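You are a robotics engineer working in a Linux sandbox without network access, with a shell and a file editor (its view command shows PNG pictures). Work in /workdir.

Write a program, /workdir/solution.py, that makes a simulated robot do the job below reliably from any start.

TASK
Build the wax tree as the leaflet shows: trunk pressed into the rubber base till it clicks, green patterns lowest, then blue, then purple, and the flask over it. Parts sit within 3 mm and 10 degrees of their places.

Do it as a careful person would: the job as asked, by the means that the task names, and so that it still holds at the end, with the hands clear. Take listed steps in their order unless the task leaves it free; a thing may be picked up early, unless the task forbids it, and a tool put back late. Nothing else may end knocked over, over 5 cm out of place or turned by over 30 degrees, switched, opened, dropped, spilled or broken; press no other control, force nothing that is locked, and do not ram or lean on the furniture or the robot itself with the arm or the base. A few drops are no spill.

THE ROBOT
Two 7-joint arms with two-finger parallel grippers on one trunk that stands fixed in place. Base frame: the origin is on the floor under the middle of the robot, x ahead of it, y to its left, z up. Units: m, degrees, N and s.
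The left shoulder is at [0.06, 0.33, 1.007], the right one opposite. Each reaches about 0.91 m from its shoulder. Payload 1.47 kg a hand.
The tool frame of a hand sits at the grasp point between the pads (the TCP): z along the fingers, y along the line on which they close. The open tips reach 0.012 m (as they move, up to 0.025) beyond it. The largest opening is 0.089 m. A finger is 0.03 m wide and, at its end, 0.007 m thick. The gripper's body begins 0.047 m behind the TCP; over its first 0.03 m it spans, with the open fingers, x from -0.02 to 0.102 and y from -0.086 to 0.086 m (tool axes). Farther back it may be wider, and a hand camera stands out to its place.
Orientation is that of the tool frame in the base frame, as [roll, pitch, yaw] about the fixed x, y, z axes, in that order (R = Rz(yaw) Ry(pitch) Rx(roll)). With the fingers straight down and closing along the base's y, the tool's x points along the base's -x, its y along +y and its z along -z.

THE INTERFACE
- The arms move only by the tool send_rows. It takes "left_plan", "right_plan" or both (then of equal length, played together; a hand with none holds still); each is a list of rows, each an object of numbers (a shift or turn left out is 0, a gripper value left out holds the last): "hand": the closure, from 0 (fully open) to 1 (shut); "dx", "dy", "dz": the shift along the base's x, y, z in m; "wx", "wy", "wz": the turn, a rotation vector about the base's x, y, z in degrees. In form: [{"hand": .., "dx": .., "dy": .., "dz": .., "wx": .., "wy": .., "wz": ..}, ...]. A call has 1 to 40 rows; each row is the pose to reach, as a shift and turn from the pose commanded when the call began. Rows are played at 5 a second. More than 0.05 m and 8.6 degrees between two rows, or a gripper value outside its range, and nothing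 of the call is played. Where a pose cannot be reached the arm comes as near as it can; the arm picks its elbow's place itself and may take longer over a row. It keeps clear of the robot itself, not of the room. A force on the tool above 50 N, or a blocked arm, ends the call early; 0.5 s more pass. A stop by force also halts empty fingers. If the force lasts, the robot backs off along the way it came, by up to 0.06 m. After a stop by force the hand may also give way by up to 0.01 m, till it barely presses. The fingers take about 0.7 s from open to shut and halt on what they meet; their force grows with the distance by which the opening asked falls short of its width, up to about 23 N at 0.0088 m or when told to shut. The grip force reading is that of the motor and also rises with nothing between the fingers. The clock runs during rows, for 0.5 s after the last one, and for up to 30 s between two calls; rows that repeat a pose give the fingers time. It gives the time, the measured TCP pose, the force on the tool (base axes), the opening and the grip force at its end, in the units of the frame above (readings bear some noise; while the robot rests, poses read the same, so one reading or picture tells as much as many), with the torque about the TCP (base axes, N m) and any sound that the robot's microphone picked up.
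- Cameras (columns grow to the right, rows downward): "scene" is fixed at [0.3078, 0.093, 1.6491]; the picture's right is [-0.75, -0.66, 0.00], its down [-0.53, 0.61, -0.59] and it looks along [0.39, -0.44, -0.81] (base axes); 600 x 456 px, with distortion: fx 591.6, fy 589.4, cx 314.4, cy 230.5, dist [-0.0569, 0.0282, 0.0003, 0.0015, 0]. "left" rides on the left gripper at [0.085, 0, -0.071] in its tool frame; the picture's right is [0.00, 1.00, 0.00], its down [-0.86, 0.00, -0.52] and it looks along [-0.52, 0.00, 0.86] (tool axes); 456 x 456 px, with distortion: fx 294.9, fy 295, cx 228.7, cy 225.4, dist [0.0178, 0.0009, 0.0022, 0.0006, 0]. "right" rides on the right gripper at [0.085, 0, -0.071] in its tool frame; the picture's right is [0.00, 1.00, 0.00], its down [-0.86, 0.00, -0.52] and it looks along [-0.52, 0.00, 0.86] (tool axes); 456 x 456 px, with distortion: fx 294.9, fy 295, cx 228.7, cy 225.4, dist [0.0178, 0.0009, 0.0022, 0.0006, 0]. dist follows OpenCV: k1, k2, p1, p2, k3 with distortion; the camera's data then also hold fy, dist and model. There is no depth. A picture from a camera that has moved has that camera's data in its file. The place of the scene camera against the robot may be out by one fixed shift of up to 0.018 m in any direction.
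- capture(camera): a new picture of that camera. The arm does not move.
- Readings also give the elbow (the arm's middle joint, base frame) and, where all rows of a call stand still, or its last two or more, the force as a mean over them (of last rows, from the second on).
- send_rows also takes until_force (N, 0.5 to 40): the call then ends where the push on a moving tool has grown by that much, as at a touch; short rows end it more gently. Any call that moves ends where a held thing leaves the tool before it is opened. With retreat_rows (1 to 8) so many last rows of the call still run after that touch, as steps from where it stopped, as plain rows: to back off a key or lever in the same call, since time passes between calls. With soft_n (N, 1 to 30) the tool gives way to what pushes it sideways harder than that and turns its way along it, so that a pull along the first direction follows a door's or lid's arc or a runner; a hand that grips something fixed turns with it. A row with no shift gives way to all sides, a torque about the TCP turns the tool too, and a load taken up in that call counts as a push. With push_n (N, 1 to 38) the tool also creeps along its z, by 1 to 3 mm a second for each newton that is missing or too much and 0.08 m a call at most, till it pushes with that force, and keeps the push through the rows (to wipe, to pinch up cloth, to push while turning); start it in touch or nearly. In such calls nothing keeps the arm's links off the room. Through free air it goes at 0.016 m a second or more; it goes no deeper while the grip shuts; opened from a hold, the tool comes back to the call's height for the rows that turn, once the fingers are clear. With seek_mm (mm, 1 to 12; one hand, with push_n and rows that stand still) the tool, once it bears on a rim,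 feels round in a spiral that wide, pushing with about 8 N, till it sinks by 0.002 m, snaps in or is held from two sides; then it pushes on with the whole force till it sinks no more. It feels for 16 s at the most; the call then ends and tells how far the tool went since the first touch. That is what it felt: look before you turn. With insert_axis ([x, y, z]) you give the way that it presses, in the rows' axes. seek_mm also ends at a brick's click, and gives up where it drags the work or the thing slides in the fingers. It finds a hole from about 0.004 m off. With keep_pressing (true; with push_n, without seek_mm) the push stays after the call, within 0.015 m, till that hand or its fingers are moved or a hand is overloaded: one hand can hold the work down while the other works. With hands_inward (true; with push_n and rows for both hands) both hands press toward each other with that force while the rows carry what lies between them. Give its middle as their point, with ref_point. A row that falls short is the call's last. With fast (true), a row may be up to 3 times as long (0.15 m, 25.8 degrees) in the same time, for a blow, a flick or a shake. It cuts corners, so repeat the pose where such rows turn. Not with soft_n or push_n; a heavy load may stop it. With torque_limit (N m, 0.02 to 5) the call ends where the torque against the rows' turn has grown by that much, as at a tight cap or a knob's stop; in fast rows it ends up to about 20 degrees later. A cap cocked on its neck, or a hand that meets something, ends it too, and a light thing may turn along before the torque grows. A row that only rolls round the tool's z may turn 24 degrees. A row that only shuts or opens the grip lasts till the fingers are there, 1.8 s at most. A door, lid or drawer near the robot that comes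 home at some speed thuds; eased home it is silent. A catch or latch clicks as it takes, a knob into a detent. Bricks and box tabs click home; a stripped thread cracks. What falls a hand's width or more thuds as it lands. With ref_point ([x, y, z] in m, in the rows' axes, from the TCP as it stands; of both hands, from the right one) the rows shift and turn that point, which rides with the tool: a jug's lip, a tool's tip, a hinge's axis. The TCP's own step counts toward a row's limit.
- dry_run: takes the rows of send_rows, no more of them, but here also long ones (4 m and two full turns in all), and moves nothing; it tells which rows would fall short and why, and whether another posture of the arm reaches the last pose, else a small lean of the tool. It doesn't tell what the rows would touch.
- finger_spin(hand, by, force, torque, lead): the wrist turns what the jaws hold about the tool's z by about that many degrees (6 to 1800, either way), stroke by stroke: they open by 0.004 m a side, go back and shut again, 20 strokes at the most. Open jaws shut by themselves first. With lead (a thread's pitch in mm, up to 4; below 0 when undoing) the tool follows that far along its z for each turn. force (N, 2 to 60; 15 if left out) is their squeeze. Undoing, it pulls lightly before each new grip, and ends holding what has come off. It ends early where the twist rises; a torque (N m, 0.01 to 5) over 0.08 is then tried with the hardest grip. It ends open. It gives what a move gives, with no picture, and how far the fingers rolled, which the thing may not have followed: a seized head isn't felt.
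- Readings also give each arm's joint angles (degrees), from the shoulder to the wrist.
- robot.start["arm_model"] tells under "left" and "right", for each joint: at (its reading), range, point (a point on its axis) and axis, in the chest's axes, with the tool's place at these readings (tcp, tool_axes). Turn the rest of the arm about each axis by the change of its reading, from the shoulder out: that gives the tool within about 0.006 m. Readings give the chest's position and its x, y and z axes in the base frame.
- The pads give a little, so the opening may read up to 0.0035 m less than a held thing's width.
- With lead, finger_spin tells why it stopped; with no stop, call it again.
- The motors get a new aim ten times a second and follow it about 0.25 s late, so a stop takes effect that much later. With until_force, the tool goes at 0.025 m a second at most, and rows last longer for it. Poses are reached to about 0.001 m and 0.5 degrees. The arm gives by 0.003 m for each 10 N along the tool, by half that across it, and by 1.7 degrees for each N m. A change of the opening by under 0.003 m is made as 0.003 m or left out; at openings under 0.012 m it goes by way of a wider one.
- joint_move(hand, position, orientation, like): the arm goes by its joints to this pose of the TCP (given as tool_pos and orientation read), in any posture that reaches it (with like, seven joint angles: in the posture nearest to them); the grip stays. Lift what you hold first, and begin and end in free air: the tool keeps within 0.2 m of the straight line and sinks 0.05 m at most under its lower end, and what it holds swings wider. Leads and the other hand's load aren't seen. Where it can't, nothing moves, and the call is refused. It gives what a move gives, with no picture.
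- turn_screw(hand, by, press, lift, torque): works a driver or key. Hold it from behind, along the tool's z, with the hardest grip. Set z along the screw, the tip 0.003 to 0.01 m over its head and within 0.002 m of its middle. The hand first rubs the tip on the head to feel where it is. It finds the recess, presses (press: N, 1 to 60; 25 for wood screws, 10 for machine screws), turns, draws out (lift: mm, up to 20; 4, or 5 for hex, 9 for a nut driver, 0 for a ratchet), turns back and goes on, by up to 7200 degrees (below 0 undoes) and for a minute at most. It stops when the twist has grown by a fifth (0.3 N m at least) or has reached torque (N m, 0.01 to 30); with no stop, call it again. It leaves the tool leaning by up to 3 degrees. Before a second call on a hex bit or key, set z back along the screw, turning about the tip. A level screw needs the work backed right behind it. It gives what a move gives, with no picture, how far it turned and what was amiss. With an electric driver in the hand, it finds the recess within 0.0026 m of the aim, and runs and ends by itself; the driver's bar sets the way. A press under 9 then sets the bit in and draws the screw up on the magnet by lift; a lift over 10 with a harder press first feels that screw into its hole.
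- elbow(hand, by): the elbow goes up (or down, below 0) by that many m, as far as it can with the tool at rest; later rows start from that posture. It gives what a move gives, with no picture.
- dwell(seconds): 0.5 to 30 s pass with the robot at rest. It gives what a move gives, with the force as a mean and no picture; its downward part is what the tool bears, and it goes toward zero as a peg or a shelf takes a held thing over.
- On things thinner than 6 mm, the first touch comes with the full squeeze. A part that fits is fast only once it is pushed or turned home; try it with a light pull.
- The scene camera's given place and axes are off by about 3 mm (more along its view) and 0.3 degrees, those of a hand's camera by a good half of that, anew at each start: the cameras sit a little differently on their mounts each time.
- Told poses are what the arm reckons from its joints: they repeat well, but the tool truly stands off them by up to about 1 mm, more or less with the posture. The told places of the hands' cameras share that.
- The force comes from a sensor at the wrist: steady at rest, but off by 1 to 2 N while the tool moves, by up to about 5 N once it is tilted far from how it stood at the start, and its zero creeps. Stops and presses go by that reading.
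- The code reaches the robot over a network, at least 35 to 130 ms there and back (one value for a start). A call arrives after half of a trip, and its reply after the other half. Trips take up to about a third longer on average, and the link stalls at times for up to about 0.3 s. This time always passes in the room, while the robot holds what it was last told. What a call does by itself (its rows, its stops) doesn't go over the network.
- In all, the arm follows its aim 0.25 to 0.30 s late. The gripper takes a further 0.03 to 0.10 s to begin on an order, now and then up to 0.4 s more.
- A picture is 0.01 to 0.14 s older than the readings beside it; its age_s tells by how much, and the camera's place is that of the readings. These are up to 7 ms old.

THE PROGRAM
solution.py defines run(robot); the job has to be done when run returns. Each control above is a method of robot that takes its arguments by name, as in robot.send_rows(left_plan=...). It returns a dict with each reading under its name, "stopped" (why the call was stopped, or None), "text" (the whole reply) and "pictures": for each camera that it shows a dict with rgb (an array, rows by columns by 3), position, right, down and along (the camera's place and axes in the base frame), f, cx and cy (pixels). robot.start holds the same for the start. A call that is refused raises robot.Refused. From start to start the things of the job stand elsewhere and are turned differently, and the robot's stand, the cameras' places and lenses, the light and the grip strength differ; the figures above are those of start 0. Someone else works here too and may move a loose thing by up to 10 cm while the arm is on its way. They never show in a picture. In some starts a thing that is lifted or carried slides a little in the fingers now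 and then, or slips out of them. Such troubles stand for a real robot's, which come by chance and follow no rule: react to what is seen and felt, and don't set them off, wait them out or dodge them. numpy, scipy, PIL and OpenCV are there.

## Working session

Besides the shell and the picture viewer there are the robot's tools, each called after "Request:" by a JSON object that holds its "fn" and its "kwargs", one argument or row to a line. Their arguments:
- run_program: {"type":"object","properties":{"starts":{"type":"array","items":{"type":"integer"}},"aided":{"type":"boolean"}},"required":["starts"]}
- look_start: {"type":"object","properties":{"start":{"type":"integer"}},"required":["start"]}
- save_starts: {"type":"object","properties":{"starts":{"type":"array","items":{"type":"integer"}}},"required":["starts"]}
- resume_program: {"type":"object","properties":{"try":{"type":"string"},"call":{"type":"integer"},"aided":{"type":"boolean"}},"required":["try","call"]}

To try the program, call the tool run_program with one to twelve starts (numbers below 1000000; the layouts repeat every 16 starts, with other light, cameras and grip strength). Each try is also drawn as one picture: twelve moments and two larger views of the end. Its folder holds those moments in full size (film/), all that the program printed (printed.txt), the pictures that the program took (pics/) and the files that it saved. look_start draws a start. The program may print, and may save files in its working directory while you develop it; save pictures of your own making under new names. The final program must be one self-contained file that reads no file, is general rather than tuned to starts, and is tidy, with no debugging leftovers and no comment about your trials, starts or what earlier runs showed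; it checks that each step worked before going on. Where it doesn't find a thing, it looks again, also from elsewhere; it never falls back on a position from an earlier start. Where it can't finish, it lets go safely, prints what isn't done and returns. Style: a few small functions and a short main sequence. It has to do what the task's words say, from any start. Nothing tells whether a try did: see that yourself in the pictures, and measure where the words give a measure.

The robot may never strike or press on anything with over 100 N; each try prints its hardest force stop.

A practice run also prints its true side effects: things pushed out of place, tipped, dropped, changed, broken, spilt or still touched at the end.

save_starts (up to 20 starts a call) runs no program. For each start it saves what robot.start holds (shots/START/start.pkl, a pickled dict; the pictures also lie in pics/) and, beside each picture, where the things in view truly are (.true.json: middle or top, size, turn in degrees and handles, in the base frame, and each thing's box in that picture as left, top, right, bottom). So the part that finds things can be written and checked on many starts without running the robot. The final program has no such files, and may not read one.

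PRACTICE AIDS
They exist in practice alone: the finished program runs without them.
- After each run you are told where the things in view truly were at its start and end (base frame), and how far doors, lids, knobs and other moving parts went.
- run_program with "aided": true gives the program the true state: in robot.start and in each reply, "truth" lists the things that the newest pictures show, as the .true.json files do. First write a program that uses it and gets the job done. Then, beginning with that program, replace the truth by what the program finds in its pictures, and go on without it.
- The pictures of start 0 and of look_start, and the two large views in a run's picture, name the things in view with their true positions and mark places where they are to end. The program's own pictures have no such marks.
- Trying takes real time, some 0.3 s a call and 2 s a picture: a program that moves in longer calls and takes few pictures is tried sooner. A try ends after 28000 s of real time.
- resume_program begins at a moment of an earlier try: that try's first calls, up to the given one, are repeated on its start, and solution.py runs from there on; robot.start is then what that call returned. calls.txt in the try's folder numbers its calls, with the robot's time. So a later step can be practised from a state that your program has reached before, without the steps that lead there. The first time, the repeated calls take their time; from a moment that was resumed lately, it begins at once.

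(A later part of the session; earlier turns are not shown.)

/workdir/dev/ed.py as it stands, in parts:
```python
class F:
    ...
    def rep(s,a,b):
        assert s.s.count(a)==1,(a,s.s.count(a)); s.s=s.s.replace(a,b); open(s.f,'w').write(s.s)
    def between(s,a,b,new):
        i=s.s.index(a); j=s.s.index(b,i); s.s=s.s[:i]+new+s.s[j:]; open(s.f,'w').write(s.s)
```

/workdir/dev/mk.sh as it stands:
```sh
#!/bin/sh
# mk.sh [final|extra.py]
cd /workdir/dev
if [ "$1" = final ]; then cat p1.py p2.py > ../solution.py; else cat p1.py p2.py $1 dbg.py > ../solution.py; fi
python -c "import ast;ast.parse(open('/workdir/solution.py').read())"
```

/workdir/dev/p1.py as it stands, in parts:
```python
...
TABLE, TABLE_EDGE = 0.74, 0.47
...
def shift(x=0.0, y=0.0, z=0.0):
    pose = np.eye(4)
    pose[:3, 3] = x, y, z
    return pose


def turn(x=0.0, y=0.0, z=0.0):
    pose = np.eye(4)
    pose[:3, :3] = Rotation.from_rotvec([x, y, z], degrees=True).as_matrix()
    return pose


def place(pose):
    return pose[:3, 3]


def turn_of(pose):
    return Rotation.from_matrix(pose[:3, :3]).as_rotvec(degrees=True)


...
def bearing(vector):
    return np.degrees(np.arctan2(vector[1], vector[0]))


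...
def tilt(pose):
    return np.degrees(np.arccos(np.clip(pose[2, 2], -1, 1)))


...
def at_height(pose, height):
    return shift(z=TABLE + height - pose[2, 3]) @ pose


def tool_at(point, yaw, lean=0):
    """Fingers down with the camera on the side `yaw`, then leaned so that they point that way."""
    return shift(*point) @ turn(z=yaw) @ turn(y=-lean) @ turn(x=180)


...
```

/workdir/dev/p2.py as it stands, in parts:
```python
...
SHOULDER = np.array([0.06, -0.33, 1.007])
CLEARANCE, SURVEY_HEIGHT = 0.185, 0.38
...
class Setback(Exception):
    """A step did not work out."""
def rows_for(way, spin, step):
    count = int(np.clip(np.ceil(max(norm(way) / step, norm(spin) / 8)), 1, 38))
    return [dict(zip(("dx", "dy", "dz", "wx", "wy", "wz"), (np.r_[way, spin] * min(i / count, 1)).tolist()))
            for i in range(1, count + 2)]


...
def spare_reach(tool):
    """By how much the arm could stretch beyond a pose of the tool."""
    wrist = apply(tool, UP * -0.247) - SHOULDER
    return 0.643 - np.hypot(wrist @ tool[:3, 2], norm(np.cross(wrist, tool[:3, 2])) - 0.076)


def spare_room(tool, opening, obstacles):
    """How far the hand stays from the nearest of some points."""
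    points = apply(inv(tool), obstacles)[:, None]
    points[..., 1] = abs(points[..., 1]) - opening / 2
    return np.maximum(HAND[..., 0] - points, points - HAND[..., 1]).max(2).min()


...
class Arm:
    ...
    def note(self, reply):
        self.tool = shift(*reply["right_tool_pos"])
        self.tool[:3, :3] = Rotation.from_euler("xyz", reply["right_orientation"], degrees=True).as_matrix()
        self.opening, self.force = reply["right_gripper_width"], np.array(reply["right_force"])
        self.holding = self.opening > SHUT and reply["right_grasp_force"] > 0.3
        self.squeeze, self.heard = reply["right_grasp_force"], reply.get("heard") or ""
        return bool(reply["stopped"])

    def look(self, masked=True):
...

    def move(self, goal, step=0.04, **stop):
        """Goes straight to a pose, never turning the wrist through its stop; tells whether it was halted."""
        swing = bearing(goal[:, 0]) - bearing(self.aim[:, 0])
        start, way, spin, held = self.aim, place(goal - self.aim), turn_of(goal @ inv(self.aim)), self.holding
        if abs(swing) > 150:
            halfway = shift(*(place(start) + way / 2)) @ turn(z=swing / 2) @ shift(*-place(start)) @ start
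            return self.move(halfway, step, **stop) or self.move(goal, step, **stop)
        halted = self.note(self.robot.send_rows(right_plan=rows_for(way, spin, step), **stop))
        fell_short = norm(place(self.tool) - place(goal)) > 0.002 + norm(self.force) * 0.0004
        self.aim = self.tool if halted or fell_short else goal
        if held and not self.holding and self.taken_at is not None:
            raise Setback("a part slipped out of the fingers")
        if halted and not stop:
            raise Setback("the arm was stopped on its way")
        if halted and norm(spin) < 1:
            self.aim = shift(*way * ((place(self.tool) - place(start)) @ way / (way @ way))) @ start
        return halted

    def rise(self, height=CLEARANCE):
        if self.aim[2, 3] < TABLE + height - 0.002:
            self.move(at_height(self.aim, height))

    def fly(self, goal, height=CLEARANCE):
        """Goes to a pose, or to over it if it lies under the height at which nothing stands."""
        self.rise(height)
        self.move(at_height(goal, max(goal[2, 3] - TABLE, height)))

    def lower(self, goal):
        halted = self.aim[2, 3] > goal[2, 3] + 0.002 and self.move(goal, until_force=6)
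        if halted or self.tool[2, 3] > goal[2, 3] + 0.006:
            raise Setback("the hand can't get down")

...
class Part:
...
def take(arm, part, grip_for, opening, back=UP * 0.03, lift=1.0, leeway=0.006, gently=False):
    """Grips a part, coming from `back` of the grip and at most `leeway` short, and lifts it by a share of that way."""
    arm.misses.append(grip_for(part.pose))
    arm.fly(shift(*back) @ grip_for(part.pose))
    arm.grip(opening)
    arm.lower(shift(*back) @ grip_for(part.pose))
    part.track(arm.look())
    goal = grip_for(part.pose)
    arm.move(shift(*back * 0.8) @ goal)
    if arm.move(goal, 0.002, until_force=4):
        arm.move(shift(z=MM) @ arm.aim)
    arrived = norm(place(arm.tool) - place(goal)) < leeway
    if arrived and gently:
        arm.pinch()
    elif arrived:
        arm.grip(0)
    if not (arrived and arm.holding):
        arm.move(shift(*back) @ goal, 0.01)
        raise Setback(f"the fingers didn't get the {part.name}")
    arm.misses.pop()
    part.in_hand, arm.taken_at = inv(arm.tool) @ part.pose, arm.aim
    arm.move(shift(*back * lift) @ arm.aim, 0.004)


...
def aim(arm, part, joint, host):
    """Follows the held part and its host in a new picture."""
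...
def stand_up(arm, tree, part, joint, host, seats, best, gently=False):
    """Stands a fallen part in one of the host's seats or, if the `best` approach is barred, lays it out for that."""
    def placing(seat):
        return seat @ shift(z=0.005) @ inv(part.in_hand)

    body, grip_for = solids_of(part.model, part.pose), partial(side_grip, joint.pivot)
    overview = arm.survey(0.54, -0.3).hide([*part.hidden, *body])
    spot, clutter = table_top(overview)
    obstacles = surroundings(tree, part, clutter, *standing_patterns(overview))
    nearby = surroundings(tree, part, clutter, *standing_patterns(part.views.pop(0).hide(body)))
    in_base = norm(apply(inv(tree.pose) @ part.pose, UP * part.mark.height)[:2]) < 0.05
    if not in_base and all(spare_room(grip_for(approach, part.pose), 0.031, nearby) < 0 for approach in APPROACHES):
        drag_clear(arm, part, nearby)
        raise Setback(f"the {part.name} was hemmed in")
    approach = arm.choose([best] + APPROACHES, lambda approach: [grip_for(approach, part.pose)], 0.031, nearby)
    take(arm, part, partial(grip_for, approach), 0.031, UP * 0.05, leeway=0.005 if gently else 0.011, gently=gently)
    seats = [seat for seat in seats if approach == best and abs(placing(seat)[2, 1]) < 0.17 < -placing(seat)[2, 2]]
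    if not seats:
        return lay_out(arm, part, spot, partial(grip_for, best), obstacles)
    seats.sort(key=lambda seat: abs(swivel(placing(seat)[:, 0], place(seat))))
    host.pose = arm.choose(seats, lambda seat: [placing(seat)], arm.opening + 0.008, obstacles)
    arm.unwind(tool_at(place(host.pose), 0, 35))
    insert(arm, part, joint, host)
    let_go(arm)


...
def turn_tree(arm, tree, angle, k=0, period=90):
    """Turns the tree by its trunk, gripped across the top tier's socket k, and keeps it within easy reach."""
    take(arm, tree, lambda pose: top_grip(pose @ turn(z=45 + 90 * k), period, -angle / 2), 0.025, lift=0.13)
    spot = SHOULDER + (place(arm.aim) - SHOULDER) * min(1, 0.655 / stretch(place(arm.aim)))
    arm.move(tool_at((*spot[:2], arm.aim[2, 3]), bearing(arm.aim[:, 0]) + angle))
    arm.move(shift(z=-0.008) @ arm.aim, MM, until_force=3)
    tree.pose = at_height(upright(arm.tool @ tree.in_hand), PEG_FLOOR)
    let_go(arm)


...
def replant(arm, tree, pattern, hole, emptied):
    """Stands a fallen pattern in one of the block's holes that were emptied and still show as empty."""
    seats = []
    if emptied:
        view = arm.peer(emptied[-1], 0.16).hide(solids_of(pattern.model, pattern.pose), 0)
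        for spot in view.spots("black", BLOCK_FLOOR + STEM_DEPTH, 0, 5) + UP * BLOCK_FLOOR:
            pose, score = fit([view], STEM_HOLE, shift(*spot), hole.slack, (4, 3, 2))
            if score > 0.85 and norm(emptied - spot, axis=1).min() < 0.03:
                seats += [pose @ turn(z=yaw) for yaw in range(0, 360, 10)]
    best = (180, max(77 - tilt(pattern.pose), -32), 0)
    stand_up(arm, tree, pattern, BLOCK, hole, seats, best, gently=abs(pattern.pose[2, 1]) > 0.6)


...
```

```bash
cd /workdir/dev; python - <<'E'
from ed import F
f=F('p2.py')
f.rep('''def spare_room(tool''','''def drawn_in(tool):
    """A pose on the hand's way, brought toward the shoulder if the arm would be stretched too far."""
    inward = (SHOULDER - place(tool)) * [1, 1, 0]
    poses = [shift(*inward * share) @ tool for share in np.arange(0, 0.2, 0.005)]
    return max(poses, key=lambda pose: min(spare_reach(pose), 0.015))


def spare_room(tool''')
f.rep('''        return bool(reply["stopped"])
''','''        return reply["stopped"] or ""
''')
f.between('''    def move(self, goal, step=0.04, **stop):''','''    def lower(self, goal):''','''    def move(self, goal, step=0.04, **stop):
        """Goes straight to a pose; tells whether it was halted by a touch."""
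        start, way, spin, held = self.aim, place(goal - self.aim), turn_of(goal @ inv(self.aim)), self.holding
        halted = self.note(self.robot.send_rows(right_plan=rows_for(way, spin, step), **stop))
        fell_short = norm(place(self.tool) - place(goal)) > 0.002 + norm(self.force) * 0.0004
        self.aim = self.tool if halted or fell_short else goal
        if held and not self.holding and self.taken_at is not None:
            raise Setback("a part slipped out of the fingers")
        if "blocked" in halted or halted and not stop:
            raise Setback("the arm was stopped on its way")
        if halted and norm(spin) < 1:
            self.aim = shift(*way * ((place(self.tool) - place(start)) @ way / (way @ way))) @ start
        return bool(halted)

    def swing(self, goal):
        """Goes to a pose, never turning the wrist through its stop."""
        start, angle = self.aim, bearing(goal[:, 0]) - bearing(self.aim[:, 0])
        if abs(angle) > 150:
            self.move(drawn_in(shift(*place(start + goal) / 2) @ turn(z=angle / 2) @ shift(*-place(start)) @ start))
        self.move(goal)

    def rise(self, height=CLEARANCE):
        if self.aim[2, 3] < TABLE + height - 0.002:
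            self.move(drawn_in(at_height(self.aim, height)))

    def fly(self, goal, height=CLEARANCE):
        """Goes to a pose, or to over it if it lies under the height at which nothing stands."""
        self.rise(height)
        self.swing(drawn_in(at_height(goal, max(goal[2, 3] - TABLE, height))))

''')
f.rep('''    arm.move(shift(*back * 0.8) @ goal)''','''    arm.swing(shift(*back * 0.8) @ goal)''')
f.rep('''    arm.move(tool_at((*spot[:2], arm.aim[2, 3]), bearing''','''    arm.swing(tool_at((*spot[:2], arm.aim[2, 3]), bearing''')
f.rep('''max(77 - tilt(pattern.pose), -32)''','''max(70 - tilt(pattern.pose), -32)''')
f.rep('''    seats = [seat for seat in seats if approach == best and abs(placing(seat)[2, 1]) < 0.17 < -placing(seat)[2, 2]]
    if not seats:''','''    seats = [seat for seat in seats if abs(placing(seat)[2, 1]) < 0.17 and tilt(placing(seat)) > 104]
    if approach != best or not seats:''')
E
cat ed.py; grep -n "def lower" -B3 -A3 p2.py; cat c16.py | head -30; python c16.py 020 2>&1 | tail -30 | cut -c1-170
```

```text
class F:
    def __init__(s,f): s.f=f; s.s=open(f).read()
    def rep(s,a,b):
        assert s.s.count(a)==1,(a,s.s.count(a)); s.s=s.s.replace(a,b); open(s.f,'w').write(s.s)
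    def between(s,a,b,new):
        i=s.s.index(a); j=s.s.index(b,i); s.s=s.s[:i]+new+s.s[j:]; open(s.f,'w').write(s.s)
118-        self.rise(height)
119-        self.swing(drawn_in(at_height(goal, max(goal[2, 3] - TABLE, height))))
120-
121:    def lower(self, goal):
122-        halted = self.aim[2, 3] > goal[2, 3] + 0.002 and self.move(goal, until_force=6)
123-        if halted or self.tool[2, 3] > goal[2, 3] + 0.006:
124-            raise Setback("the hand can't get down")
from dv import *
import re
def arr(s): return np.array(s.split(),float)
def bp(run):
    L=open(f'/workdir/runs/{run}/log.txt').read().split('\n'); n=0
    for i,l in enumerate(L):
        if 'CHOOSE' in l: n=0
        m=re.search(r'fit aim v(\d+)',l)
        if m: vid=int(m[1])
        m=re.search(r'PUSH (green|blue|purple) hole nudge \[(.*?)\] felt \[(.*?)\] farther (\S+)',l)
        if m: yield vid,m[1],n,arr(m[3]),float(m[4]); n+=1
if __name__=='__main__':
  for run in sorted(glob.glob('/workdir/runs/'+sys.argv[1]+'_start*')):
    run=run.split('/')[-1]
    for vid,c,n,felt,far in bp(run):
        if n==0:
            r=rec(run,vid); F=r['fits']; top=max(f[3] for f in F[:-1]); P,q=next(f[2:] for f in F[:-1] if f[3]>top-.08); H=F[-1][2]
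            mid=apply(P,UP*HALF[c]); t=min(things(r,NAMES[c]),key=lambda t:norm(t['centre']-mid)); B=things(r,'pattern block')
            R=turn(z=bearing(r['tool'][:,0]))[:3,:3]; eh=None
            if B:
                B=B[0]; hs=apply(shift(*B['centre'][:2],.746)@turn(z=B['yaw']),[(x,y,0) for x in (-.063,-.021,.021,.063) for y in (-.046,0,.046)]); eh=(hs[norm(hs-place(H),axis=1).argmin()]-place(H))@R*1000
            print(f'\n{run[4:]} v{vid} {c} w{r["opening"]*1000:.1f} lean {np.degrees(np.arcsin(r["tool"][2,0])):.0f} q{q:.2f} mid',((t['centre']-mid)@R*1000).round(1),f'tilt {t["tilt"]}/{tilt(P):.0f} hole',None if eh is None else eh.round(1)[:2],'h',end=' ')
        print(felt[2],end=' ')

start36 v28 green w8.0 lean -17 q0.33 mid [13.8  0.6 12.4] tilt 7/1 hole [0.9 0.1] h -2.8 
start36 v44 green w8.0 lean 77 q0.46 mid [-0.1 -0.2 -0.7] tilt 2/0 hole [0.7 0.4] h 2.2 
start36 v71 blue w10.1 lean -13 q0.30 mid [ 1.3  0.6 -0.3] tilt 0/1 hole [-0.5  0.2] h 10.4 10.4 10.4 10.0 10.0 10.0 -0.2 
start36 v97 purple w9.7 lean -12 q0.50 mid [ 0.2  0.8 -1.4] tilt 2/0 hole [-0.3  0.4] h 11.3 11.3 11.3 11.6 11.6 11.6 1.7 
start37 v64 blue w9.9 lean -8 q0.47 mid [ 1.8 -0.9  0.8] tilt 1/1 hole [-0.5 -0.3] h 9.1 9.1 9.1 8.9 8.9 8.9 8.8 8.8 8.8 8.0 8.0 7.8 7.6 7.6 7.6 7.4 7.4 7.4 6.7 6.7 6.7 6
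start37 v81 blue w9.9 lean -10 q0.36 mid [ 4.6 -0.7  2.6] tilt 0/1 hole [-0.5 -0.3] h 7.3 7.3 7.3 8.0 8.0 8.0 8.6 8.6 8.6 9.1 9.1 9.1 9.5 9.5 9.5 10.0 10.0 10.0 10.4 10.4
start38 v17 green w8.0 lean -10 q0.49 mid [ 1.1 -0.6  0.5] tilt 0/2 hole [-0.6 -0.8] h 9.6 9.6 9.6 9.5 9.5 9.5 -0.8 
start38 v71 purple w9.6 lean -1 q0.31 mid [ 1.5 -1.3  0.2] tilt 3/1 hole [-0.6 -0.9] h 9.6 9.6 9.6 11.2 11.1 11.1 
start38 v92 purple w9.9 lean 77 q0.40 mid [ 0.2 -1.5 -1.4] tilt 1/2 hole [-0.2 -0.3] h 11.7 11.7 11.7 10.9 10.9 10.9 24.3 25.4 27.1 13.8 16.1 17.5 15.7 17.3 18.8 
start38 v116 purple w9.9 lean 77 q0.40 mid [ 0.3 -0.2 -1.8] tilt 1/1 hole [-0.5  0.3] h 12.4 12.4 12.4 26.6 22.8 11.9 21.2 22.8 24.7 
start38 v134 purple w9.9 lean 77 q0.37 mid [-0.5 -0.2 -2.3] tilt 1/1 hole [-0.9 -0. ] h 25.4 27.3 29.8 
start38 v157 purple w9.9 lean 77 q0.35 mid [ 0.3 -0.6 -2.5] tilt 1/1 hole [-0.6  0.2] h 12.1 25.8 27.6 19.1 21.4 23.9 
start38 v184 purple w9.9 lean 77 q0.42 mid [-0.2 -0.3 -2.4] tilt 1/1 hole [-0.6  0.1] h 12.1 25.7 27.4 18.3 20.4 22.8 
start38 v196 purple w9.9 lean 78 q0.35 mid [ 0.  -0.3 -2.5] tilt 1/1 hole [-0.8  0.2] h 12.1 12.1 24.5 18.3 20.3 22.7 20.6 23.7 25.2 
start40 v46 blue w10.4 lean -5 q0.40 mid [1.3 0.2 0.2] tilt 1/0 hole [-0.   0.5] h 9.6 9.6 9.6 9.1 9.1 9.1 7.4 -1.3 
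start40 v72 purple w9.6 lean -6 q0.37 mid [1.6 0.2 0.1] tilt 1/1 hole [0.1 0.5] h 9.6 9.6 9.6 9.7 9.7 9.7 -0.2 
start43 v18 green w8.0 lean -10 q0.32 mid [-0.4 -1.4 -2. ] tilt 1/0 hole [ 1.  -0.8] h 1.8 
```

```bash
cd /workdir/dev; sed -i 's/^RIG = .*/RIG = dict(p=1.0, trunk=0, flask=0, stop=1, seed=5, greens=3)/' rig.py; ./mk.sh rig.py; cat l3.py
```

```text
import re,glob,sys
for f in sorted(glob.glob(f'/workdir/runs/{sys.argv[1]}*/log.txt')):
    o=[]
    for l in open(f):
        w=l.split()
        if len(w)<2: continue
        if w[1]=='FEEL': o.append('~'+w[2]+('' if w[3]=='True' else '?'))
        elif w[1]=='PUSH': o.append((w[2][0] if w[3]=='base' else 'H')+'%.0f'%float(re.search(r'felt \[(.*?)\]',l)[1].split()[2]))
        elif w[1]=='PRINT' and 'pics' not in l:
            t=re.sub(r'Setback: |the |pattern |green |blue |purple | in the fingers|RIG | on its way| where it was| can be found','',' '.join(w[2:]))[:24]; o.append('[%s %s]'%(w[0][1:],t))
        elif w[1]=='DROP': o.append('\n  DROP'+w[0])
        elif w[1]=='!' and 'snap' not in l: o.append('{%s %s}'%(w[0],' '.join(w[3:])[:25]))
        elif w[1]=='CHOOSE' and w[2] in('lay_out','drag_clear'): o.append(w[2][:3].upper())
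    s=' '.join(o); s=re.sub(r'((?:[Hgbpf]-?\d+ ){4})(?:[Hgbpf]-?\d+ ){3,}([Hgbpf]-?\d+)',lambda m:m[1]+'..%d.. '%len(m[0].split())+m[2],s)
    print(f.split('/')[3][9:]+':',s)
```

Request:
{"fn": "run_program", "kwargs": {
  "starts": [33,36,37,38,40,42,43,45],
  "aided": true
}}

```text
start 33: the program ran to its end; ended at 1542 s after 862 calls; force stops 0; side effects: none; picture: runs/025_start33/film.png
truly, at the start (base frame, m): rubber sprue base middle [0.705, -0.38, 0.752], turned -90.0 degrees; wax band pattern middle [0.606, -0.136, 0.763], turned -99.0 degrees; wax band pattern middle [0.599, -0.177, 0.763], turned -99.0 degrees; wax band pattern middle [0.592, -0.218, 0.763], turned -99.0 degrees; wax band pattern middle [0.585, -0.26, 0.763], turned -99.0 degrees; wax signet pattern middle [0.651, -0.143, 0.764], turned -99.0 degrees; wax signet pattern middle [0.644, -0.184, 0.764], turned -99.0 degrees; wax signet pattern middle [0.637, -0.226, 0.764], turned -99.0 degrees; wax signet pattern middle [0.631, -0.267, 0.764], turned -99.0 degrees; wax bezel pattern middle [0.696, -0.151, 0.766], turned -99.0 degrees; wax bezel pattern middle [0.69, -0.192, 0.766], turned -99.0 degrees; wax bezel pattern middle [0.683, -0.233, 0.766], turned -99.0 degrees; wax bezel pattern middle [0.676, -0.275, 0.766], turned -99.0 degrees; casting flask middle [0.803, -0.509, 0.805], turned -85.0 degrees; wax sprue trunk middle [0.607, -0.592, 0.801], turned -84.0 degrees; trunk holder middle [0.607, -0.592, 0.75], turned -84.0 degrees
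truly, at the end (base frame, m): rubber sprue base middle [0.709, -0.382, 0.752], turned -29.0 degrees; wax band pattern middle [0.596, -0.054, 0.744], turned 60.0 degrees; wax band pattern middle [0.729, -0.376, 0.791], turned 5.0 degrees; wax band pattern middle [0.688, -0.389, 0.791], turned -153.0 degrees; wax band pattern middle [0.715, -0.402, 0.791], turned -63.0 degrees; wax signet pattern middle [0.595, -0.429, 0.752], turned -11.0 degrees; wax signet pattern middle [0.689, -0.371, 0.819], turned -37.0 degrees; wax signet pattern middle [0.638, -0.229, 0.764], turned -99.0 degrees; wax signet pattern middle [0.632, -0.27, 0.764], turned -99.0 degrees; wax bezel pattern middle [0.696, -0.153, 0.766], turned -99.0 degrees; wax bezel pattern middle [0.69, -0.194, 0.766], turned -99.0 degrees; wax bezel pattern middle [0.554, -0.365, 0.744], turned -21.0 degrees; wax bezel pattern middle [0.677, -0.277, 0.766], turned -99.0 degrees; casting flask middle [0.812, -0.512, 0.805], turned -84.0 degrees; wax sprue trunk middle [0.709, -0.382, 0.806], turned -28.0 degrees; pattern block middle [0.641, -0.208, 0.748], turned -99.0 degrees
c862 The wax tree is built.
c862 pics 193 setbacks 8 real s 1383

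start 36: the program ran to its end; ended at 1501 s after 868 calls; force stops 0; side effects: none; picture: runs/025_start36/film.png
truly, at the start (base frame, m): rubber sprue base middle [0.688, -0.374, 0.752], turned -56.0 degrees; wax band pattern middle [0.6, -0.072, 0.763], turned -102.0 degrees; wax band pattern middle [0.592, -0.114, 0.763], turned -102.0 degrees; wax band pattern middle [0.583, -0.155, 0.763], turned -102.0 degrees; wax band pattern middle [0.575, -0.196, 0.763], turned -102.0 degrees; wax signet pattern middle [0.645, -0.082, 0.764], turned -102.0 degrees; wax signet pattern middle [0.637, -0.123, 0.764], turned -102.0 degrees; wax signet pattern middle [0.628, -0.164, 0.764], turned -102.0 degrees; wax signet pattern middle [0.62, -0.205, 0.764], turned -102.0 degrees; wax bezel pattern middle [0.69, -0.091, 0.766], turned -102.0 degrees; wax bezel pattern middle [0.682, -0.132, 0.766], turned -102.0 degrees; wax bezel pattern middle [0.673, -0.173, 0.766], turned -102.0 degrees; wax bezel pattern middle [0.665, -0.214, 0.766], turned -102.0 degrees; casting flask middle [0.68, -0.67, 0.805], turned -67.0 degrees; wax sprue trunk middle [0.599, -0.549, 0.801], turned -93.0 degrees; trunk holder middle [0.599, -0.549, 0.75], turned -93.0 degrees
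truly, at the end (base frame, m): rubber sprue base middle [0.691, -0.375, 0.752], turned -27.0 degrees; wax band pattern middle [0.566, -0.435, 0.744], turned 16.0 degrees; wax band pattern middle [0.698, -0.395, 0.791], turned -61.0 degrees; wax band pattern middle [0.671, -0.381, 0.791], turned -174.0 degrees; wax band pattern middle [0.712, -0.369, 0.791], turned 6.0 degrees; wax signet pattern middle [0.654, -0.168, 0.76], turned 136.0 degrees; wax signet pattern middle [0.637, -0.123, 0.764], turned -102.0 degrees; wax signet pattern middle [0.627, -0.164, 0.764], turned -79.0 degrees; wax signet pattern middle [0.62, -0.205, 0.764], turned -102.0 degrees; wax bezel pattern middle [0.69, -0.091, 0.766], turned -102.0 degrees; wax bezel pattern middle [0.682, -0.132, 0.766], turned -102.0 degrees; wax bezel pattern middle [0.673, -0.173, 0.766], turned -101.0 degrees; wax bezel pattern middle [0.684, -0.353, 0.847], turned -68.0 degrees; casting flask middle [0.68, -0.67, 0.805], turned -67.0 degrees; wax sprue trunk middle [0.691, -0.375, 0.806], turned -27.0 degrees; pattern block middle [0.633, -0.144, 0.748], turned -101.0 degrees
c868 The wax tree is built.
c868 pics 207 setbacks 15 real s 1208

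start 37: the program ran to its end; ended at 1203 s after 712 calls; force stops 0; side effects: none; picture: runs/025_start37/film.png
truly, at the start (base frame, m): rubber sprue base middle [0.687, -0.418, 0.752], turned -83.0 degrees; wax band pattern middle [0.607, -0.126, 0.763], turned -56.0 degrees; wax band pattern middle [0.63, -0.161, 0.763], turned -56.0 degrees; wax band pattern middle [0.654, -0.196, 0.763], turned -56.0 degrees; wax band pattern middle [0.677, -0.231, 0.763], turned -56.0 degrees; wax signet pattern middle [0.645, -0.101, 0.764], turned -56.0 degrees; wax signet pattern middle [0.669, -0.136, 0.764], turned -56.0 degrees; wax signet pattern middle [0.692, -0.171, 0.764], turned -56.0 degrees; wax signet pattern middle [0.715, -0.206, 0.764], turned -56.0 degrees; wax bezel pattern middle [0.684, -0.075, 0.766], turned -56.0 degrees; wax bezel pattern middle [0.707, -0.11, 0.766], turned -56.0 degrees; wax bezel pattern middle [0.73, -0.145, 0.766], turned -56.0 degrees; wax bezel pattern middle [0.753, -0.18, 0.766], turned -56.0 degrees; casting flask middle [0.731, -0.643, 0.805], turned -93.0 degrees; wax sprue trunk middle [0.556, -0.479, 0.801], turned -96.0 degrees; trunk holder middle [0.556, -0.479, 0.75], turned -96.0 degrees
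truly, at the end (base frame, m): rubber sprue base middle [0.692, -0.42, 0.752], turned -32.0 degrees; wax band pattern middle [0.553, -0.22, 0.744], turned 31.0 degrees; wax band pattern middle [0.697, -0.441, 0.791], turned -67.0 degrees; wax band pattern middle [0.712, -0.415, 0.791], turned 25.0 degrees; wax band pattern middle [0.671, -0.425, 0.791], turned -155.0 degrees; wax signet pattern middle [0.652, -0.092, 0.764], turned -57.0 degrees; wax signet pattern middle [0.674, -0.128, 0.764], turned -58.0 degrees; wax signet pattern middle [0.698, -0.162, 0.765], turned -56.0 degrees; wax bezel pattern middle [0.71, -0.138, 0.76], turned -24.0 degrees; wax bezel pattern middle [0.686, -0.397, 0.847], turned 103.0 degrees; wax bezel pattern middle [0.737, -0.138, 0.766], turned -57.0 degrees; wax bezel pattern middle [0.759, -0.173, 0.766], turned -57.0 degrees; casting flask middle [0.732, -0.646, 0.805], turned -94.0 degrees; wax sprue trunk middle [0.692, -0.42, 0.806], turned -32.0 degrees; trunk holder middle [0.556, -0.479, 0.75], turned -96.0 degrees; pattern block middle [0.686, -0.145, 0.748], turned -57.0 degrees
c712 The wax tree is built.
c712 pics 197 setbacks 18 real s 987

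start 38: the program ran to its end; ended at 4217 s after 2855 calls; force stops 0; side effects: none; picture: runs/025_start38/film.png
truly, at the start (base frame, m): rubber sprue base middle [0.665, -0.365, 0.752], turned -122.0 degrees; wax band pattern middle [0.662, -0.084, 0.763], turned -98.0 degrees; wax band pattern middle [0.656, -0.126, 0.763], turned -98.0 degrees; wax band pattern middle [0.65, -0.167, 0.763], turned -98.0 degrees; wax band pattern middle [0.645, -0.209, 0.763], turned -98.0 degrees; wax signet pattern middle [0.708, -0.09, 0.764], turned -98.0 degrees; wax signet pattern middle [0.702, -0.132, 0.764], turned -98.0 degrees; wax signet pattern middle [0.696, -0.174, 0.764], turned -98.0 degrees; wax signet pattern middle [0.69, -0.215, 0.764], turned -98.0 degrees; wax bezel pattern middle [0.753, -0.097, 0.766], turned -98.0 degrees; wax bezel pattern middle [0.747, -0.138, 0.766], turned -98.0 degrees; wax bezel pattern middle [0.741, -0.18, 0.766], turned -98.0 degrees; wax bezel pattern middle [0.736, -0.222, 0.766], turned -98.0 degrees; casting flask middle [0.768, -0.66, 0.805], turned -127.0 degrees; wax sprue trunk middle [0.72, -0.514, 0.801], turned -59.0 degrees; scrap tray middle [0.695, 0.1, 0.754], turned -90.0 degrees
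truly, at the end (base frame, m): rubber sprue base middle [0.665, -0.365, 0.752], turned -122.0 degrees; wax band pattern middle [0.662, -0.084, 0.763], turned -98.0 degrees; wax band pattern middle [0.656, -0.126, 0.763], turned -98.0 degrees; wax band pattern middle [0.65, -0.167, 0.763], turned -98.0 degrees; wax band pattern middle [0.645, -0.209, 0.763], turned -98.0 degrees; wax signet pattern middle [0.708, -0.09, 0.764], turned -98.0 degrees; wax signet pattern middle [0.702, -0.132, 0.764], turned -98.0 degrees; wax signet pattern middle [0.696, -0.174, 0.764], turned -98.0 degrees; wax signet pattern middle [0.69, -0.215, 0.764], turned -98.0 degrees; wax bezel pattern middle [0.753, -0.097, 0.766], turned -98.0 degrees; wax bezel pattern middle [0.747, -0.138, 0.766], turned -98.0 degrees; wax bezel pattern middle [0.741, -0.18, 0.766], turned -98.0 degrees; wax bezel pattern middle [0.736, -0.222, 0.766], turned -98.0 degrees; casting flask middle [0.768, -0.66, 0.805], turned -127.0 degrees; wax sprue trunk middle [0.665, -0.365, 0.807], turned -124.0 degrees; pattern block middle [0.699, -0.153, 0.748], turned -98.0 degrees
c2855 Not done: pressing in the trunk, setting the green patterns, setting the blue patterns, setting the purple patterns, putting the flask over the tree
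c2855 pics 1336 setbacks 20 real s 4206

start 40: the program ran to its end; ended at 1290 s after 754 calls; force stops 0; side effects: none; picture: runs/025_start40/film.png
truly, at the start (base frame, m): rubber sprue base middle [0.727, -0.41, 0.752], turned -94.0 degrees; wax band pattern middle [0.657, -0.122, 0.763], turned -112.0 degrees; wax band pattern middle [0.641, -0.161, 0.763], turned -112.0 degrees; wax band pattern middle [0.625, -0.2, 0.763], turned -112.0 degrees; wax band pattern middle [0.61, -0.239, 0.763], turned -112.0 degrees; wax signet pattern middle [0.699, -0.139, 0.764], turned -112.0 degrees; wax signet pattern middle [0.684, -0.178, 0.764], turned -112.0 degrees; wax signet pattern middle [0.668, -0.217, 0.764], turned -112.0 degrees; wax signet pattern middle [0.653, -0.256, 0.764], turned -112.0 degrees; wax bezel pattern middle [0.742, -0.156, 0.766], turned -112.0 degrees; wax bezel pattern middle [0.726, -0.195, 0.766], turned -112.0 degrees; wax bezel pattern middle [0.711, -0.234, 0.766], turned -112.0 degrees; wax bezel pattern middle [0.695, -0.273, 0.766], turned -112.0 degrees; casting flask middle [0.737, -0.623, 0.805], turned -70.0 degrees; wax sprue trunk middle [0.599, -0.467, 0.801], turned -77.0 degrees; trunk holder middle [0.599, -0.467, 0.75], turned -77.0 degrees
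truly, at the end (base frame, m): rubber sprue base middle [0.709, -0.406, 0.752], turned -30.0 degrees; wax band pattern middle [0.642, -0.187, 0.76], turned -6.0 degrees; wax band pattern middle [0.729, -0.4, 0.791], turned 23.0 degrees; wax band pattern middle [0.714, -0.427, 0.791], turned -86.0 degrees; wax band pattern middle [0.688, -0.412, 0.791], turned -153.0 degrees; wax signet pattern middle [0.7, -0.139, 0.764], turned -112.0 degrees; wax signet pattern middle [0.685, -0.178, 0.765], turned -111.0 degrees; wax signet pattern middle [0.668, -0.217, 0.764], turned -111.0 degrees; wax signet pattern middle [0.625, -0.419, 0.744], turned -136.0 degrees; wax bezel pattern middle [0.602, -0.581, 0.744], turned 120.0 degrees; wax bezel pattern middle [0.728, -0.195, 0.766], turned -104.0 degrees; wax bezel pattern middle [0.711, -0.234, 0.766], turned -112.0 degrees; wax bezel pattern middle [0.695, -0.274, 0.766], turned -112.0 degrees; casting flask middle [0.741, -0.626, 0.805], turned -70.0 degrees; wax sprue trunk middle [0.709, -0.406, 0.806], turned -30.0 degrees; trunk holder middle [0.6, -0.467, 0.75], turned -76.0 degrees
c754 The wax tree is built.
c754 pics 203 setbacks 20 real s 1008

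start 42: the program ran to its end; ended at 2023 s after 1109 calls; force stops 0; side effects: none; picture: runs/025_start42/film.png
truly, at the start (base frame, m): rubber sprue base middle [0.682, -0.415, 0.752], turned -83.0 degrees; wax band pattern middle [0.649, -0.112, 0.763], turned -106.0 degrees; wax band pattern middle [0.638, -0.152, 0.763], turned -106.0 degrees; wax band pattern middle [0.627, -0.193, 0.763], turned -106.0 degrees; wax band pattern middle [0.615, -0.233, 0.763], turned -106.0 degrees; wax signet pattern middle [0.694, -0.125, 0.764], turned -106.0 degrees; wax signet pattern middle [0.682, -0.165, 0.764], turned -106.0 degrees; wax signet pattern middle [0.671, -0.205, 0.764], turned -106.0 degrees; wax signet pattern middle [0.659, -0.246, 0.764], turned -106.0 degrees; wax bezel pattern middle [0.738, -0.137, 0.766], turned -106.0 degrees; wax bezel pattern middle [0.726, -0.178, 0.766], turned -106.0 degrees; wax bezel pattern middle [0.715, -0.218, 0.766], turned -106.0 degrees; wax bezel pattern middle [0.704, -0.258, 0.766], turned -106.0 degrees; casting flask middle [0.778, -0.649, 0.805], turned -58.0 degrees; wax sprue trunk middle [0.594, -0.593, 0.801], turned -65.0 degrees; scrap tray middle [0.695, 0.1, 0.754], turned -90.0 degrees
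truly, at the end (base frame, m): rubber sprue base middle [0.684, -0.413, 0.752], turned -30.0 degrees; wax band pattern middle [0.678, -0.24, 0.76], turned 69.0 degrees; wax band pattern middle [0.664, -0.418, 0.791], turned -177.0 degrees; wax band pattern middle [0.69, -0.434, 0.791], turned -64.0 degrees; wax band pattern middle [0.705, -0.408, 0.791], turned 3.0 degrees; wax signet pattern middle [0.697, -0.138, 0.764], turned -107.0 degrees; wax signet pattern middle [0.684, -0.177, 0.764], turned -107.0 degrees; wax signet pattern middle [0.672, -0.215, 0.764], turned -84.0 degrees; wax signet pattern middle [0.56, -0.33, 0.752], turned 44.0 degrees; wax bezel pattern middle [0.653, -0.122, 0.766], turned -69.0 degrees; wax bezel pattern middle [0.728, -0.19, 0.766], turned -107.0 degrees; wax bezel pattern middle [0.716, -0.23, 0.766], turned -59.0 degrees; wax bezel pattern middle [0.704, -0.272, 0.766], turned 159.0 degrees; casting flask middle [0.778, -0.649, 0.805], turned -58.0 degrees; wax sprue trunk middle [0.684, -0.413, 0.806], turned -30.0 degrees; pattern block middle [0.678, -0.197, 0.748], turned -107.0 degrees
c1109 The wax tree is built.
c1109 pics 242 setbacks 15 real s 1697

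start 43: the program ran to its end; ended at 5152 s after 3626 calls; force stops 0; side effects: none; picture: runs/025_start43/film.png
truly, at the start (base frame, m): rubber sprue base middle [0.704, -0.399, 0.752], turned -58.0 degrees; wax band pattern middle [0.652, -0.033, 0.763], turned -108.0 degrees; wax band pattern middle [0.639, -0.073, 0.763], turned -108.0 degrees; wax band pattern middle [0.626, -0.113, 0.763], turned -108.0 degrees; wax band pattern middle [0.613, -0.153, 0.763], turned -108.0 degrees; wax signet pattern middle [0.696, -0.047, 0.764], turned -108.0 degrees; wax signet pattern middle [0.683, -0.087, 0.764], turned -108.0 degrees; wax signet pattern middle [0.67, -0.127, 0.764], turned -108.0 degrees; wax signet pattern middle [0.657, -0.167, 0.764], turned -108.0 degrees; wax bezel pattern middle [0.74, -0.061, 0.766], turned -108.0 degrees; wax bezel pattern middle [0.727, -0.101, 0.766], turned -108.0 degrees; wax bezel pattern middle [0.714, -0.141, 0.766], turned -108.0 degrees; wax bezel pattern middle [0.701, -0.181, 0.766], turned -108.0 degrees; casting flask middle [0.8, -0.592, 0.805], turned -73.0 degrees; wax sprue trunk middle [0.601, -0.573, 0.801], turned -112.0 degrees; trunk holder middle [0.601, -0.573, 0.75], turned -112.0 degrees
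truly, at the end (base frame, m): rubber sprue base middle [0.756, -0.418, 0.752], turned -60.0 degrees; wax band pattern middle [0.652, -0.033, 0.763], turned -108.0 degrees; wax band pattern middle [0.639, -0.073, 0.763], turned -108.0 degrees; wax band pattern middle [0.626, -0.113, 0.763], turned -108.0 degrees; wax band pattern middle [0.613, -0.153, 0.763], turned -108.0 degrees; wax signet pattern middle [0.696, -0.047, 0.764], turned -108.0 degrees; wax signet pattern middle [0.683, -0.087, 0.764], turned -108.0 degrees; wax signet pattern middle [0.67, -0.127, 0.764], turned -108.0 degrees; wax signet pattern middle [0.657, -0.167, 0.764], turned -108.0 degrees; wax bezel pattern middle [0.74, -0.061, 0.766], turned -108.0 degrees; wax bezel pattern middle [0.727, -0.101, 0.766], turned -108.0 degrees; wax bezel pattern middle [0.714, -0.141, 0.766], turned -108.0 degrees; wax bezel pattern middle [0.701, -0.181, 0.766], turned -108.0 degrees; casting flask middle [0.8, -0.592, 0.805], turned -73.0 degrees; wax sprue trunk middle [0.601, -0.573, 0.801], turned -112.0 degrees; scrap tray middle [0.695, 0.1, 0.754], turned -90.0 degrees
c3626 Not done: pressing in the trunk, setting the green patterns, setting the blue patterns, setting the purple patterns, putting the flask over the tree
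c3626 pics 1745 setbacks 20 real s 5042

start 45: the program ran to its end; ended at 1405 s after 786 calls; force stops 0; side effects: none; picture: runs/025_start45/film.png
truly, at the start (base frame, m): rubber sprue base middle [0.744, -0.357, 0.752], turned -85.0 degrees; wax band pattern middle [0.62, -0.103, 0.763], turned -84.0 degrees; wax band pattern middle [0.625, -0.144, 0.763], turned -84.0 degrees; wax band pattern middle [0.63, -0.186, 0.763], turned -84.0 degrees; wax band pattern middle [0.634, -0.228, 0.763], turned -84.0 degrees; wax signet pattern middle [0.666, -0.097, 0.764], turned -84.0 degrees; wax signet pattern middle [0.671, -0.139, 0.764], turned -84.0 degrees; wax signet pattern middle [0.675, -0.181, 0.764], turned -84.0 degrees; wax signet pattern middle [0.68, -0.223, 0.764], turned -84.0 degrees; wax bezel pattern middle [0.712, -0.092, 0.766], turned -84.0 degrees; wax bezel pattern middle [0.716, -0.134, 0.766], turned -84.0 degrees; wax bezel pattern middle [0.721, -0.176, 0.766], turned -84.0 degrees; wax bezel pattern middle [0.726, -0.218, 0.766], turned -84.0 degrees; casting flask middle [0.844, -0.521, 0.805], turned -81.0 degrees; wax sprue trunk middle [0.581, -0.479, 0.801], turned -129.0 degrees; trunk holder middle [0.581, -0.479, 0.75], turned -129.0 degrees
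truly, at the end (base frame, m): rubber sprue base middle [0.716, -0.358, 0.752], turned -26.0 degrees; wax band pattern middle [0.648, -0.308, 0.744], turned 144.0 degrees; wax band pattern middle [0.736, -0.352, 0.791], turned 14.0 degrees; wax band pattern middle [0.723, -0.379, 0.791], turned -82.0 degrees; wax band pattern middle [0.696, -0.365, 0.791], turned -172.0 degrees; wax signet pattern middle [0.667, -0.098, 0.764], turned -84.0 degrees; wax signet pattern middle [0.671, -0.139, 0.764], turned -84.0 degrees; wax signet pattern middle [0.696, -0.285, 0.758], turned 111.0 degrees; wax signet pattern middle [0.68, -0.222, 0.764], turned -86.0 degrees; wax bezel pattern middle [0.712, -0.092, 0.766], turned -84.0 degrees; wax bezel pattern middle [0.634, -0.228, 0.766], turned 101.0 degrees; wax bezel pattern middle [0.722, -0.176, 0.766], turned -84.0 degrees; wax bezel pattern middle [0.726, -0.218, 0.766], turned -84.0 degrees; casting flask middle [0.844, -0.521, 0.805], turned -81.0 degrees; wax sprue trunk middle [0.716, -0.358, 0.806], turned -115.0 degrees; pattern block middle [0.674, -0.16, 0.748], turned -84.0 degrees
c786 The wax tree is built.
c786 pics 208 setbacks 22 real s 1159
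```

```bash
cd /workdir/dev; python l3.py 025 | cut -c1-620
```

```text
33: t2 ~-0.0 g0 ~0.0 g8 g1 ~0.1 g-0 {c168 thud} 
  DROPc169 [169 rig drop] [185 no can be found] [200 no can be found] LAY LAY [332 fingers didn't get patte] LAY [416 fingers didn't get patte] [417 tier end 3] {c433 thud} 
  DROPc434 [434 rig drop] DRA [459 was hemmed in] LAY H-1 ~-0.7 b1 [601 tier end 1] {c618 thud} 
  DROPc619 [619 rig drop] LAY LAY LAY LAY LAY LAY LAY [862 tier end 0] [862 The wax tree is built.]
36: t2 ~0.8 g0 ~0.1 g0 ~0.5 g0 {c168 thud} 
  DROPc169 [169 rig drop] LAY [248 fingers didn't get patte] LAY [328 fingers didn't get patte] LAY [407 fingers didn't get patte] LAY [456 tier end 3] {c473 thud} 
  DROPc474 [474 rig drop] [505 fingers didn't get patte] [522 no can be found] [537 no can be found] [552 no can be found] [567 no can be found] [582 no can be found] [597 no can be found] [597 tier end 0] {c612 thud} 
  DROPc613 [613 rig drop] DRA [638 was hemmed in] DRA [663 was hemmed in] LAY LAY H2 ~0.4 p1 [868 tier end 1] [868 The wax tree is built.]
37: t2 ~0.3 g0 ~0.2 g1 ~-0.1 g0 
  DROPc169 [169 rig drop] {c194 thud} 
  DROPc195 [195 rig drop] LAY [278 fingers didn't get patte] LAY [357 fingers didn't get patte] LAY [427 no can be found] [442 no can be found] [442 tier end 3] {c457 thud} 
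  DROPc458 [458 rig drop] [474 no can be found] [489 no can be found] [504 no can be found] [519 no can be found] [534 no can be found] [549 no can be found] [564 no can be found] [564 tier end 0] {c579 thud} 
  DROPc580 [580 rig drop] DRA [605 was hemmed in] DRA [630 was hemmed in] DRA [674 was hemmed in] ~-0.7 p1 [712 tier end 1] [712 The wax tree is built.]
38: {c23 stopped in row 4 (right h} [23 a part slipped out of fi] LAY t2 [276 no trunk] [425 no trunk] [558 no trunk] [723 no trunk] [864 no trunk] [1005 no trunk] [1146 no trunk] [1303 no trunk] [1428 no trunk] [1569 no trunk] [1702 no trunk] [1835 no trunk] [1968 no trunk] [2101 no trunk] [2258 no trunk] [2415 no trunk] [2556 no trunk] [2705 no trunk] [2854 no trunk] [2855 Not done: pressing in tr]
40: t2 ~0.2 g1 ~-0.8 g1 ~0.3 g1 {c166 thud} 
  DROPc167 [167 rig drop] [183 no can be found] [198 no can be found] [213 no can be found] [228 no can be found] [243 no can be found] [258 no can be found] [273 no can be found] [273 tier end 3] {c288 thud, thud} 
  DROPc289 [289 rig drop] DRA [314 was hemmed in] DRA [339 was hemmed in] DRA [364 was hemmed in] DRA [389 was hemmed in] DRA [414 was hemmed in] DRA [439 was hemmed in] DRA [464 was hemmed in] [464 tier end 0] {c480 thud} 
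  DROPc481 [481 rig drop] LAY [560 fingers didn't get patte] LAY [621 hand can't get down] [651 fingers didn't get patte] LAY LAY [754 tier end 0] [754 The wax tree is built.]
42: t2 ~0.4 g1 ~-0.1 g0 ~0.0 g1 
  DROPc168 [168 rig drop] DRA [195 was hemmed in] DRA [222 was hemmed in] DRA [247 was hemmed in] DRA [272 was hemmed in] DRA [299 was hemmed in] DRA [324 was hemmed in] DRA [349 was hemmed in] [349 tier end 3] {c365 thud} 
  DROPc366 [366 rig drop] LAY LAY LAY LAY LAY LAY LAY [622 tier end 0] {c639 thud} 
  DROPc640 [640 rig drop] LAY H16 H21 H18 H18 ..14.. H18 [814 won't go in] [874 hand can't get down] [930 hand can't get down] [986 hand can't get down] [1042 hand can't get down] H-0 [1109 tier end 0] [1109 The wax tree is built.]
43: [10 base is no longer] [207 no trunk] [404 no trunk] [585 no trunk] [774 no trunk] [955 no trunk] [1144 no trunk] [1325 no trunk] [1522 no trunk] [1711 no trunk] [1892 no trunk] [2073 no trunk] [2270 no trunk] [2467 no trunk] [2664 no trunk] [2853 no trunk] [3050 no trunk] [3239 no trunk] [3436 no trunk] [3625 no trunk] [3626 Not done: pressing in tr]
45: t12 t12 t2 t13 t12 t2 ~0.5 g1 ~0.3 g1 ~0.1 g0 {c176 thud} 
  DROPc177 [177 rig drop] DRA [202 was hemmed in] DRA [227 was hemmed in] DRA [252 was hemmed in] DRA [277 was hemmed in] DRA [302 was hemmed in] DRA [327 was hemmed in] DRA [352 was hemmed in] [352 tier end 3] {c368 thud} 
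  DROPc369 [369 rig drop] DRA [394 was hemmed in] DRA [419 was hemmed in] DRA [444 was hemmed in] DRA [466 hand can't get down] DRA [489 hand can't get down] DRA [512 hand can't get down] DRA [535 hand can't get down] [536 tier end 0] {c552 thud} 
  DROPc553 [553 rig drop] DRA [578 was hemmed in] DRA [603 was hemmed in] [630 fingers didn't get patte] [658 fingers didn't get patte] [686 fingers didn't get patte] LAY H0 [786 tier end 0] [786 The wax tree is built.]
```

```bash
cd /workdir/dev; ./lg 025_start38 16 48 170 | cut -c1-170 | head -40; echo; ./lg 025_start43 16 42 170 | cut -c1-170 | head -32
```

```text
c16 mv swing [ 719.4 -514.7 890.3] yaw 31 lean 0   off [-0. 0. 0.2] f [0.3 0. 0. ] w 0.0349 0.1
c17 mv take [ 719.4 -514.7 866.3] yaw 31 lean 0 4  off [-0.3 0. -0.3] f [ 0. 0. -0.1] w 0.0349 0.1
c19 mv take [ 719.4 -514.7 896.3] yaw 31 lean 0   off [-0.1 -0.2 0.2] f [-0.2 0. -0.5] w 0.0125 28.0
c20 mv rise [ 689.7 -506.4 999.8] yaw 31 lean 0   off [ 0.3 -0.4 0.2] f [-0.3 0.1 -0.4] w 0.0125 27.7
c21 mv swing [ 663.3 -366.4 999.8] yaw 59 lean 0   off [0.2 0.5 0.7] f [ 0.1 0. -0.2] w 0.0125 28.3
c22 fit track v5 black+black q 0.92 at [ 664.4 -365.5 751.2] yaw 58.3 head 0 tilt 0.0 ax 0.00 d [ 0.3 0.5 -0. 0. 0. -0.1]
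c23 ! send_rows stopped in row 4 (right hand): the held thing left the tool; the commanded pose is now the measured one None
c23 mv lower [ 664.2 -365.8 906. ] yaw 58 lean 0 6  off [-0.4 0.3 -0.1] f [ 0. 0.2 -0.1] w 0.0 22.6
c23 PRINT Setback: a part slipped out of the fingers
c24 mv rise [ 663.8 -365.5 925. ] yaw 58 lean 0   off [-0.5 -0.4 -0.6] f [-0.1 -0.1 -0.4] w 0.0 22.7
c25 mv rise [ 663.8 -365.5 1000. ] yaw 58 lean 0   off [-0.2 0.2 0.3] f [-0.1 -0.1 0.2] w 0.0 22.6
c28 fit find v6 black q 0.98 at [ 665.2 -365.5 752. ] yaw 2.8 head 0 tilt 0.0 ax 0.00 d [-0.8 0.5 0. 0. 0. 2.8]
c31 mv swing [ 646. -414. 900.] yaw 0 lean 25   off [0.3 0.2 0.4] f [ 0.2 0.4 -0.3] w 0.089 0.0
c33 mv swing [ 629.7 -290. 900. ] yaw 0 lean 25   off [-0.1 -0.1 -0.3] f [ 0.3 0.1 -0.4] w 0.089 0.0
c35 mv swing [ 519.7 -420. 900. ] yaw 0 lean 25   off [ 0.2 -0.5 0.3] f [ 0.2 -0.1 -0.2] w 0.089 0.1
c37 mv swing [ 629.7 -550. 900. ] yaw 0 lean 25   off [ 0.1 -0.9 0. ] f [ 0.1 0.5 -0.2] w 0.089 0.1
c38 fit examine v8,9,10,11 red q 0.27 at [ 668.2 -354.4 767. ] yaw 74.6 head -79 tilt 90.7 ax 0.01 d [-7. 65.6 46.4 79.3 0.3 0.8]
c39 mv swing [ 654. -486. 900.] yaw 0 lean 25   off [ 0.3 -0.5 0.2] f [ 0.1 0.1 -0.4] w 0.089 0.1
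c41 mv swing [ 635.5 -320. 900. ] yaw 0 lean 25   off [0. 0.7 0.5] f [ 0.1 0.3 -0.3] w 0.089 0.0
c43 mv swing [ 525.5 -450. 900. ] yaw 0 lean 25   off [ 0.2 -0.6 -0.1] f [ 0.4 0.5 -0.6] w 0.089 0.1
c45 mv swing [ 635.5 -580. 900. ] yaw 0 lean 25   off [ 0.3 -0.6 0. ] f [ 0. 0.3 -0.5] w 0.089 0.0
c46 fit examine v12,13,14,15 red q 0.17 at [ 684.5 -449.8 693.5] yaw 48.7 head 10 tilt 2.6 ax 0.03 d [ 66.5 0.2 57.1 -37.3 -81.5 38.3]
c47 mv rise [ 635.5 -580. 1000. ] yaw 0 lean 25   off [0.3 0.4 0.8] f [ 0.5 0.1 -0.5] w 0.089 0.0

c17 mv swing [ 568. -570. 900.] yaw 0 lean 25   off [-0.6 0.3 -0.1] f [ 0.6 0.2 -0.3] w 0.0888 0.1
c19 mv swing [ 545.8 -442.9 900. ] yaw 0 lean 25   off [-0.1 0.5 -0.1] f [ 0.4 -0.5 0. ] w 0.0888 0.1
c21 mv swing [ 435.8 -572.9 900. ] yaw 0 lean 25   off [-0.2 0.3 0.1] f [ 0.5 -0.4 0.1] w 0.0888 0.1
c23 mv swing [ 545.8 -702.9 900. ] yaw 0 lean 25   off [ 0.4 -0. -0.2] f [ 0.3 -0.4 0. ] w 0.0888 0.0
c24 fit examine v6,7,8,9 red q 0.23 at [ 604.2 -570.1 693.9] yaw -22.2 head -152 tilt 2.9 ax 0.04 d [ 66.1 2.8 66.4 18.9 -91. -16. ]
c25 mv rise [ 545.8 -702.9 1000. ] yaw 0 lean 25   off [ 0.2 -0.3 0.4] f [ 0.7 -0.6 -0.3] w 0.0888 0.1
c28 mv swing [ 574. -560. 900.] yaw 0 lean 25   off [-0.2 -0.1 -0.3] f [ 0.5 -0.6 -0.2] w 0.0888 0.1
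c30 mv swing [ 543.9 -445.8 900. ] yaw 0 lean 25   off [-0.1 0.6 0. ] f [ 0.7 -0.3 -0.2] w 0.0888 0.1
c32 mv swing [ 433.9 -575.8 900. ] yaw 0 lean 25   off [-0.2 -0.1 0.4] f [ 0.6 0.2 -0.3] w 0.0888 0.1
c34 mv swing [ 543.9 -705.8 900. ] yaw 0 lean 25   off [ 0.2 -0.6 -0.2] f [ 0.5 -0.1 0.4] w 0.0888 0.0
c35 fit examine v11,12,13,14 red q 0.16 at [ 599.8 -572.7 816.4] yaw -115.5 head 85 tilt 179.5 ax 0.00 d [-56.4 3.1 63.8 -50.4 79.2 -49.8]
c36 mv swing [ 688. -130. 900.] yaw 0 lean 25   off [0.1 0.1 0.1] f [ 0.4 -0.3 -0.2] w 0.0888 0.0
c38 mv swing [665.2 -0.9 900. ] yaw 0 lean 25   off [0.1 0.3 0.1] f [ 0.6 -0.5 0.2] w 0.0888 0.1
c40 mv swing [ 555.2 -130.9 900. ] yaw 0 lean 25   off [-0.1 0.1 0. ] f [ 0.9 -0.2 -0.2] w 0.0888 0.0
c42 mv swing [ 665.2 -260.9 900. ] yaw 0 lean 25   off [ 0.5 -0.4 -0.1] f [ 0.7 -0.2 0. ] w 0.0888 0.0
```

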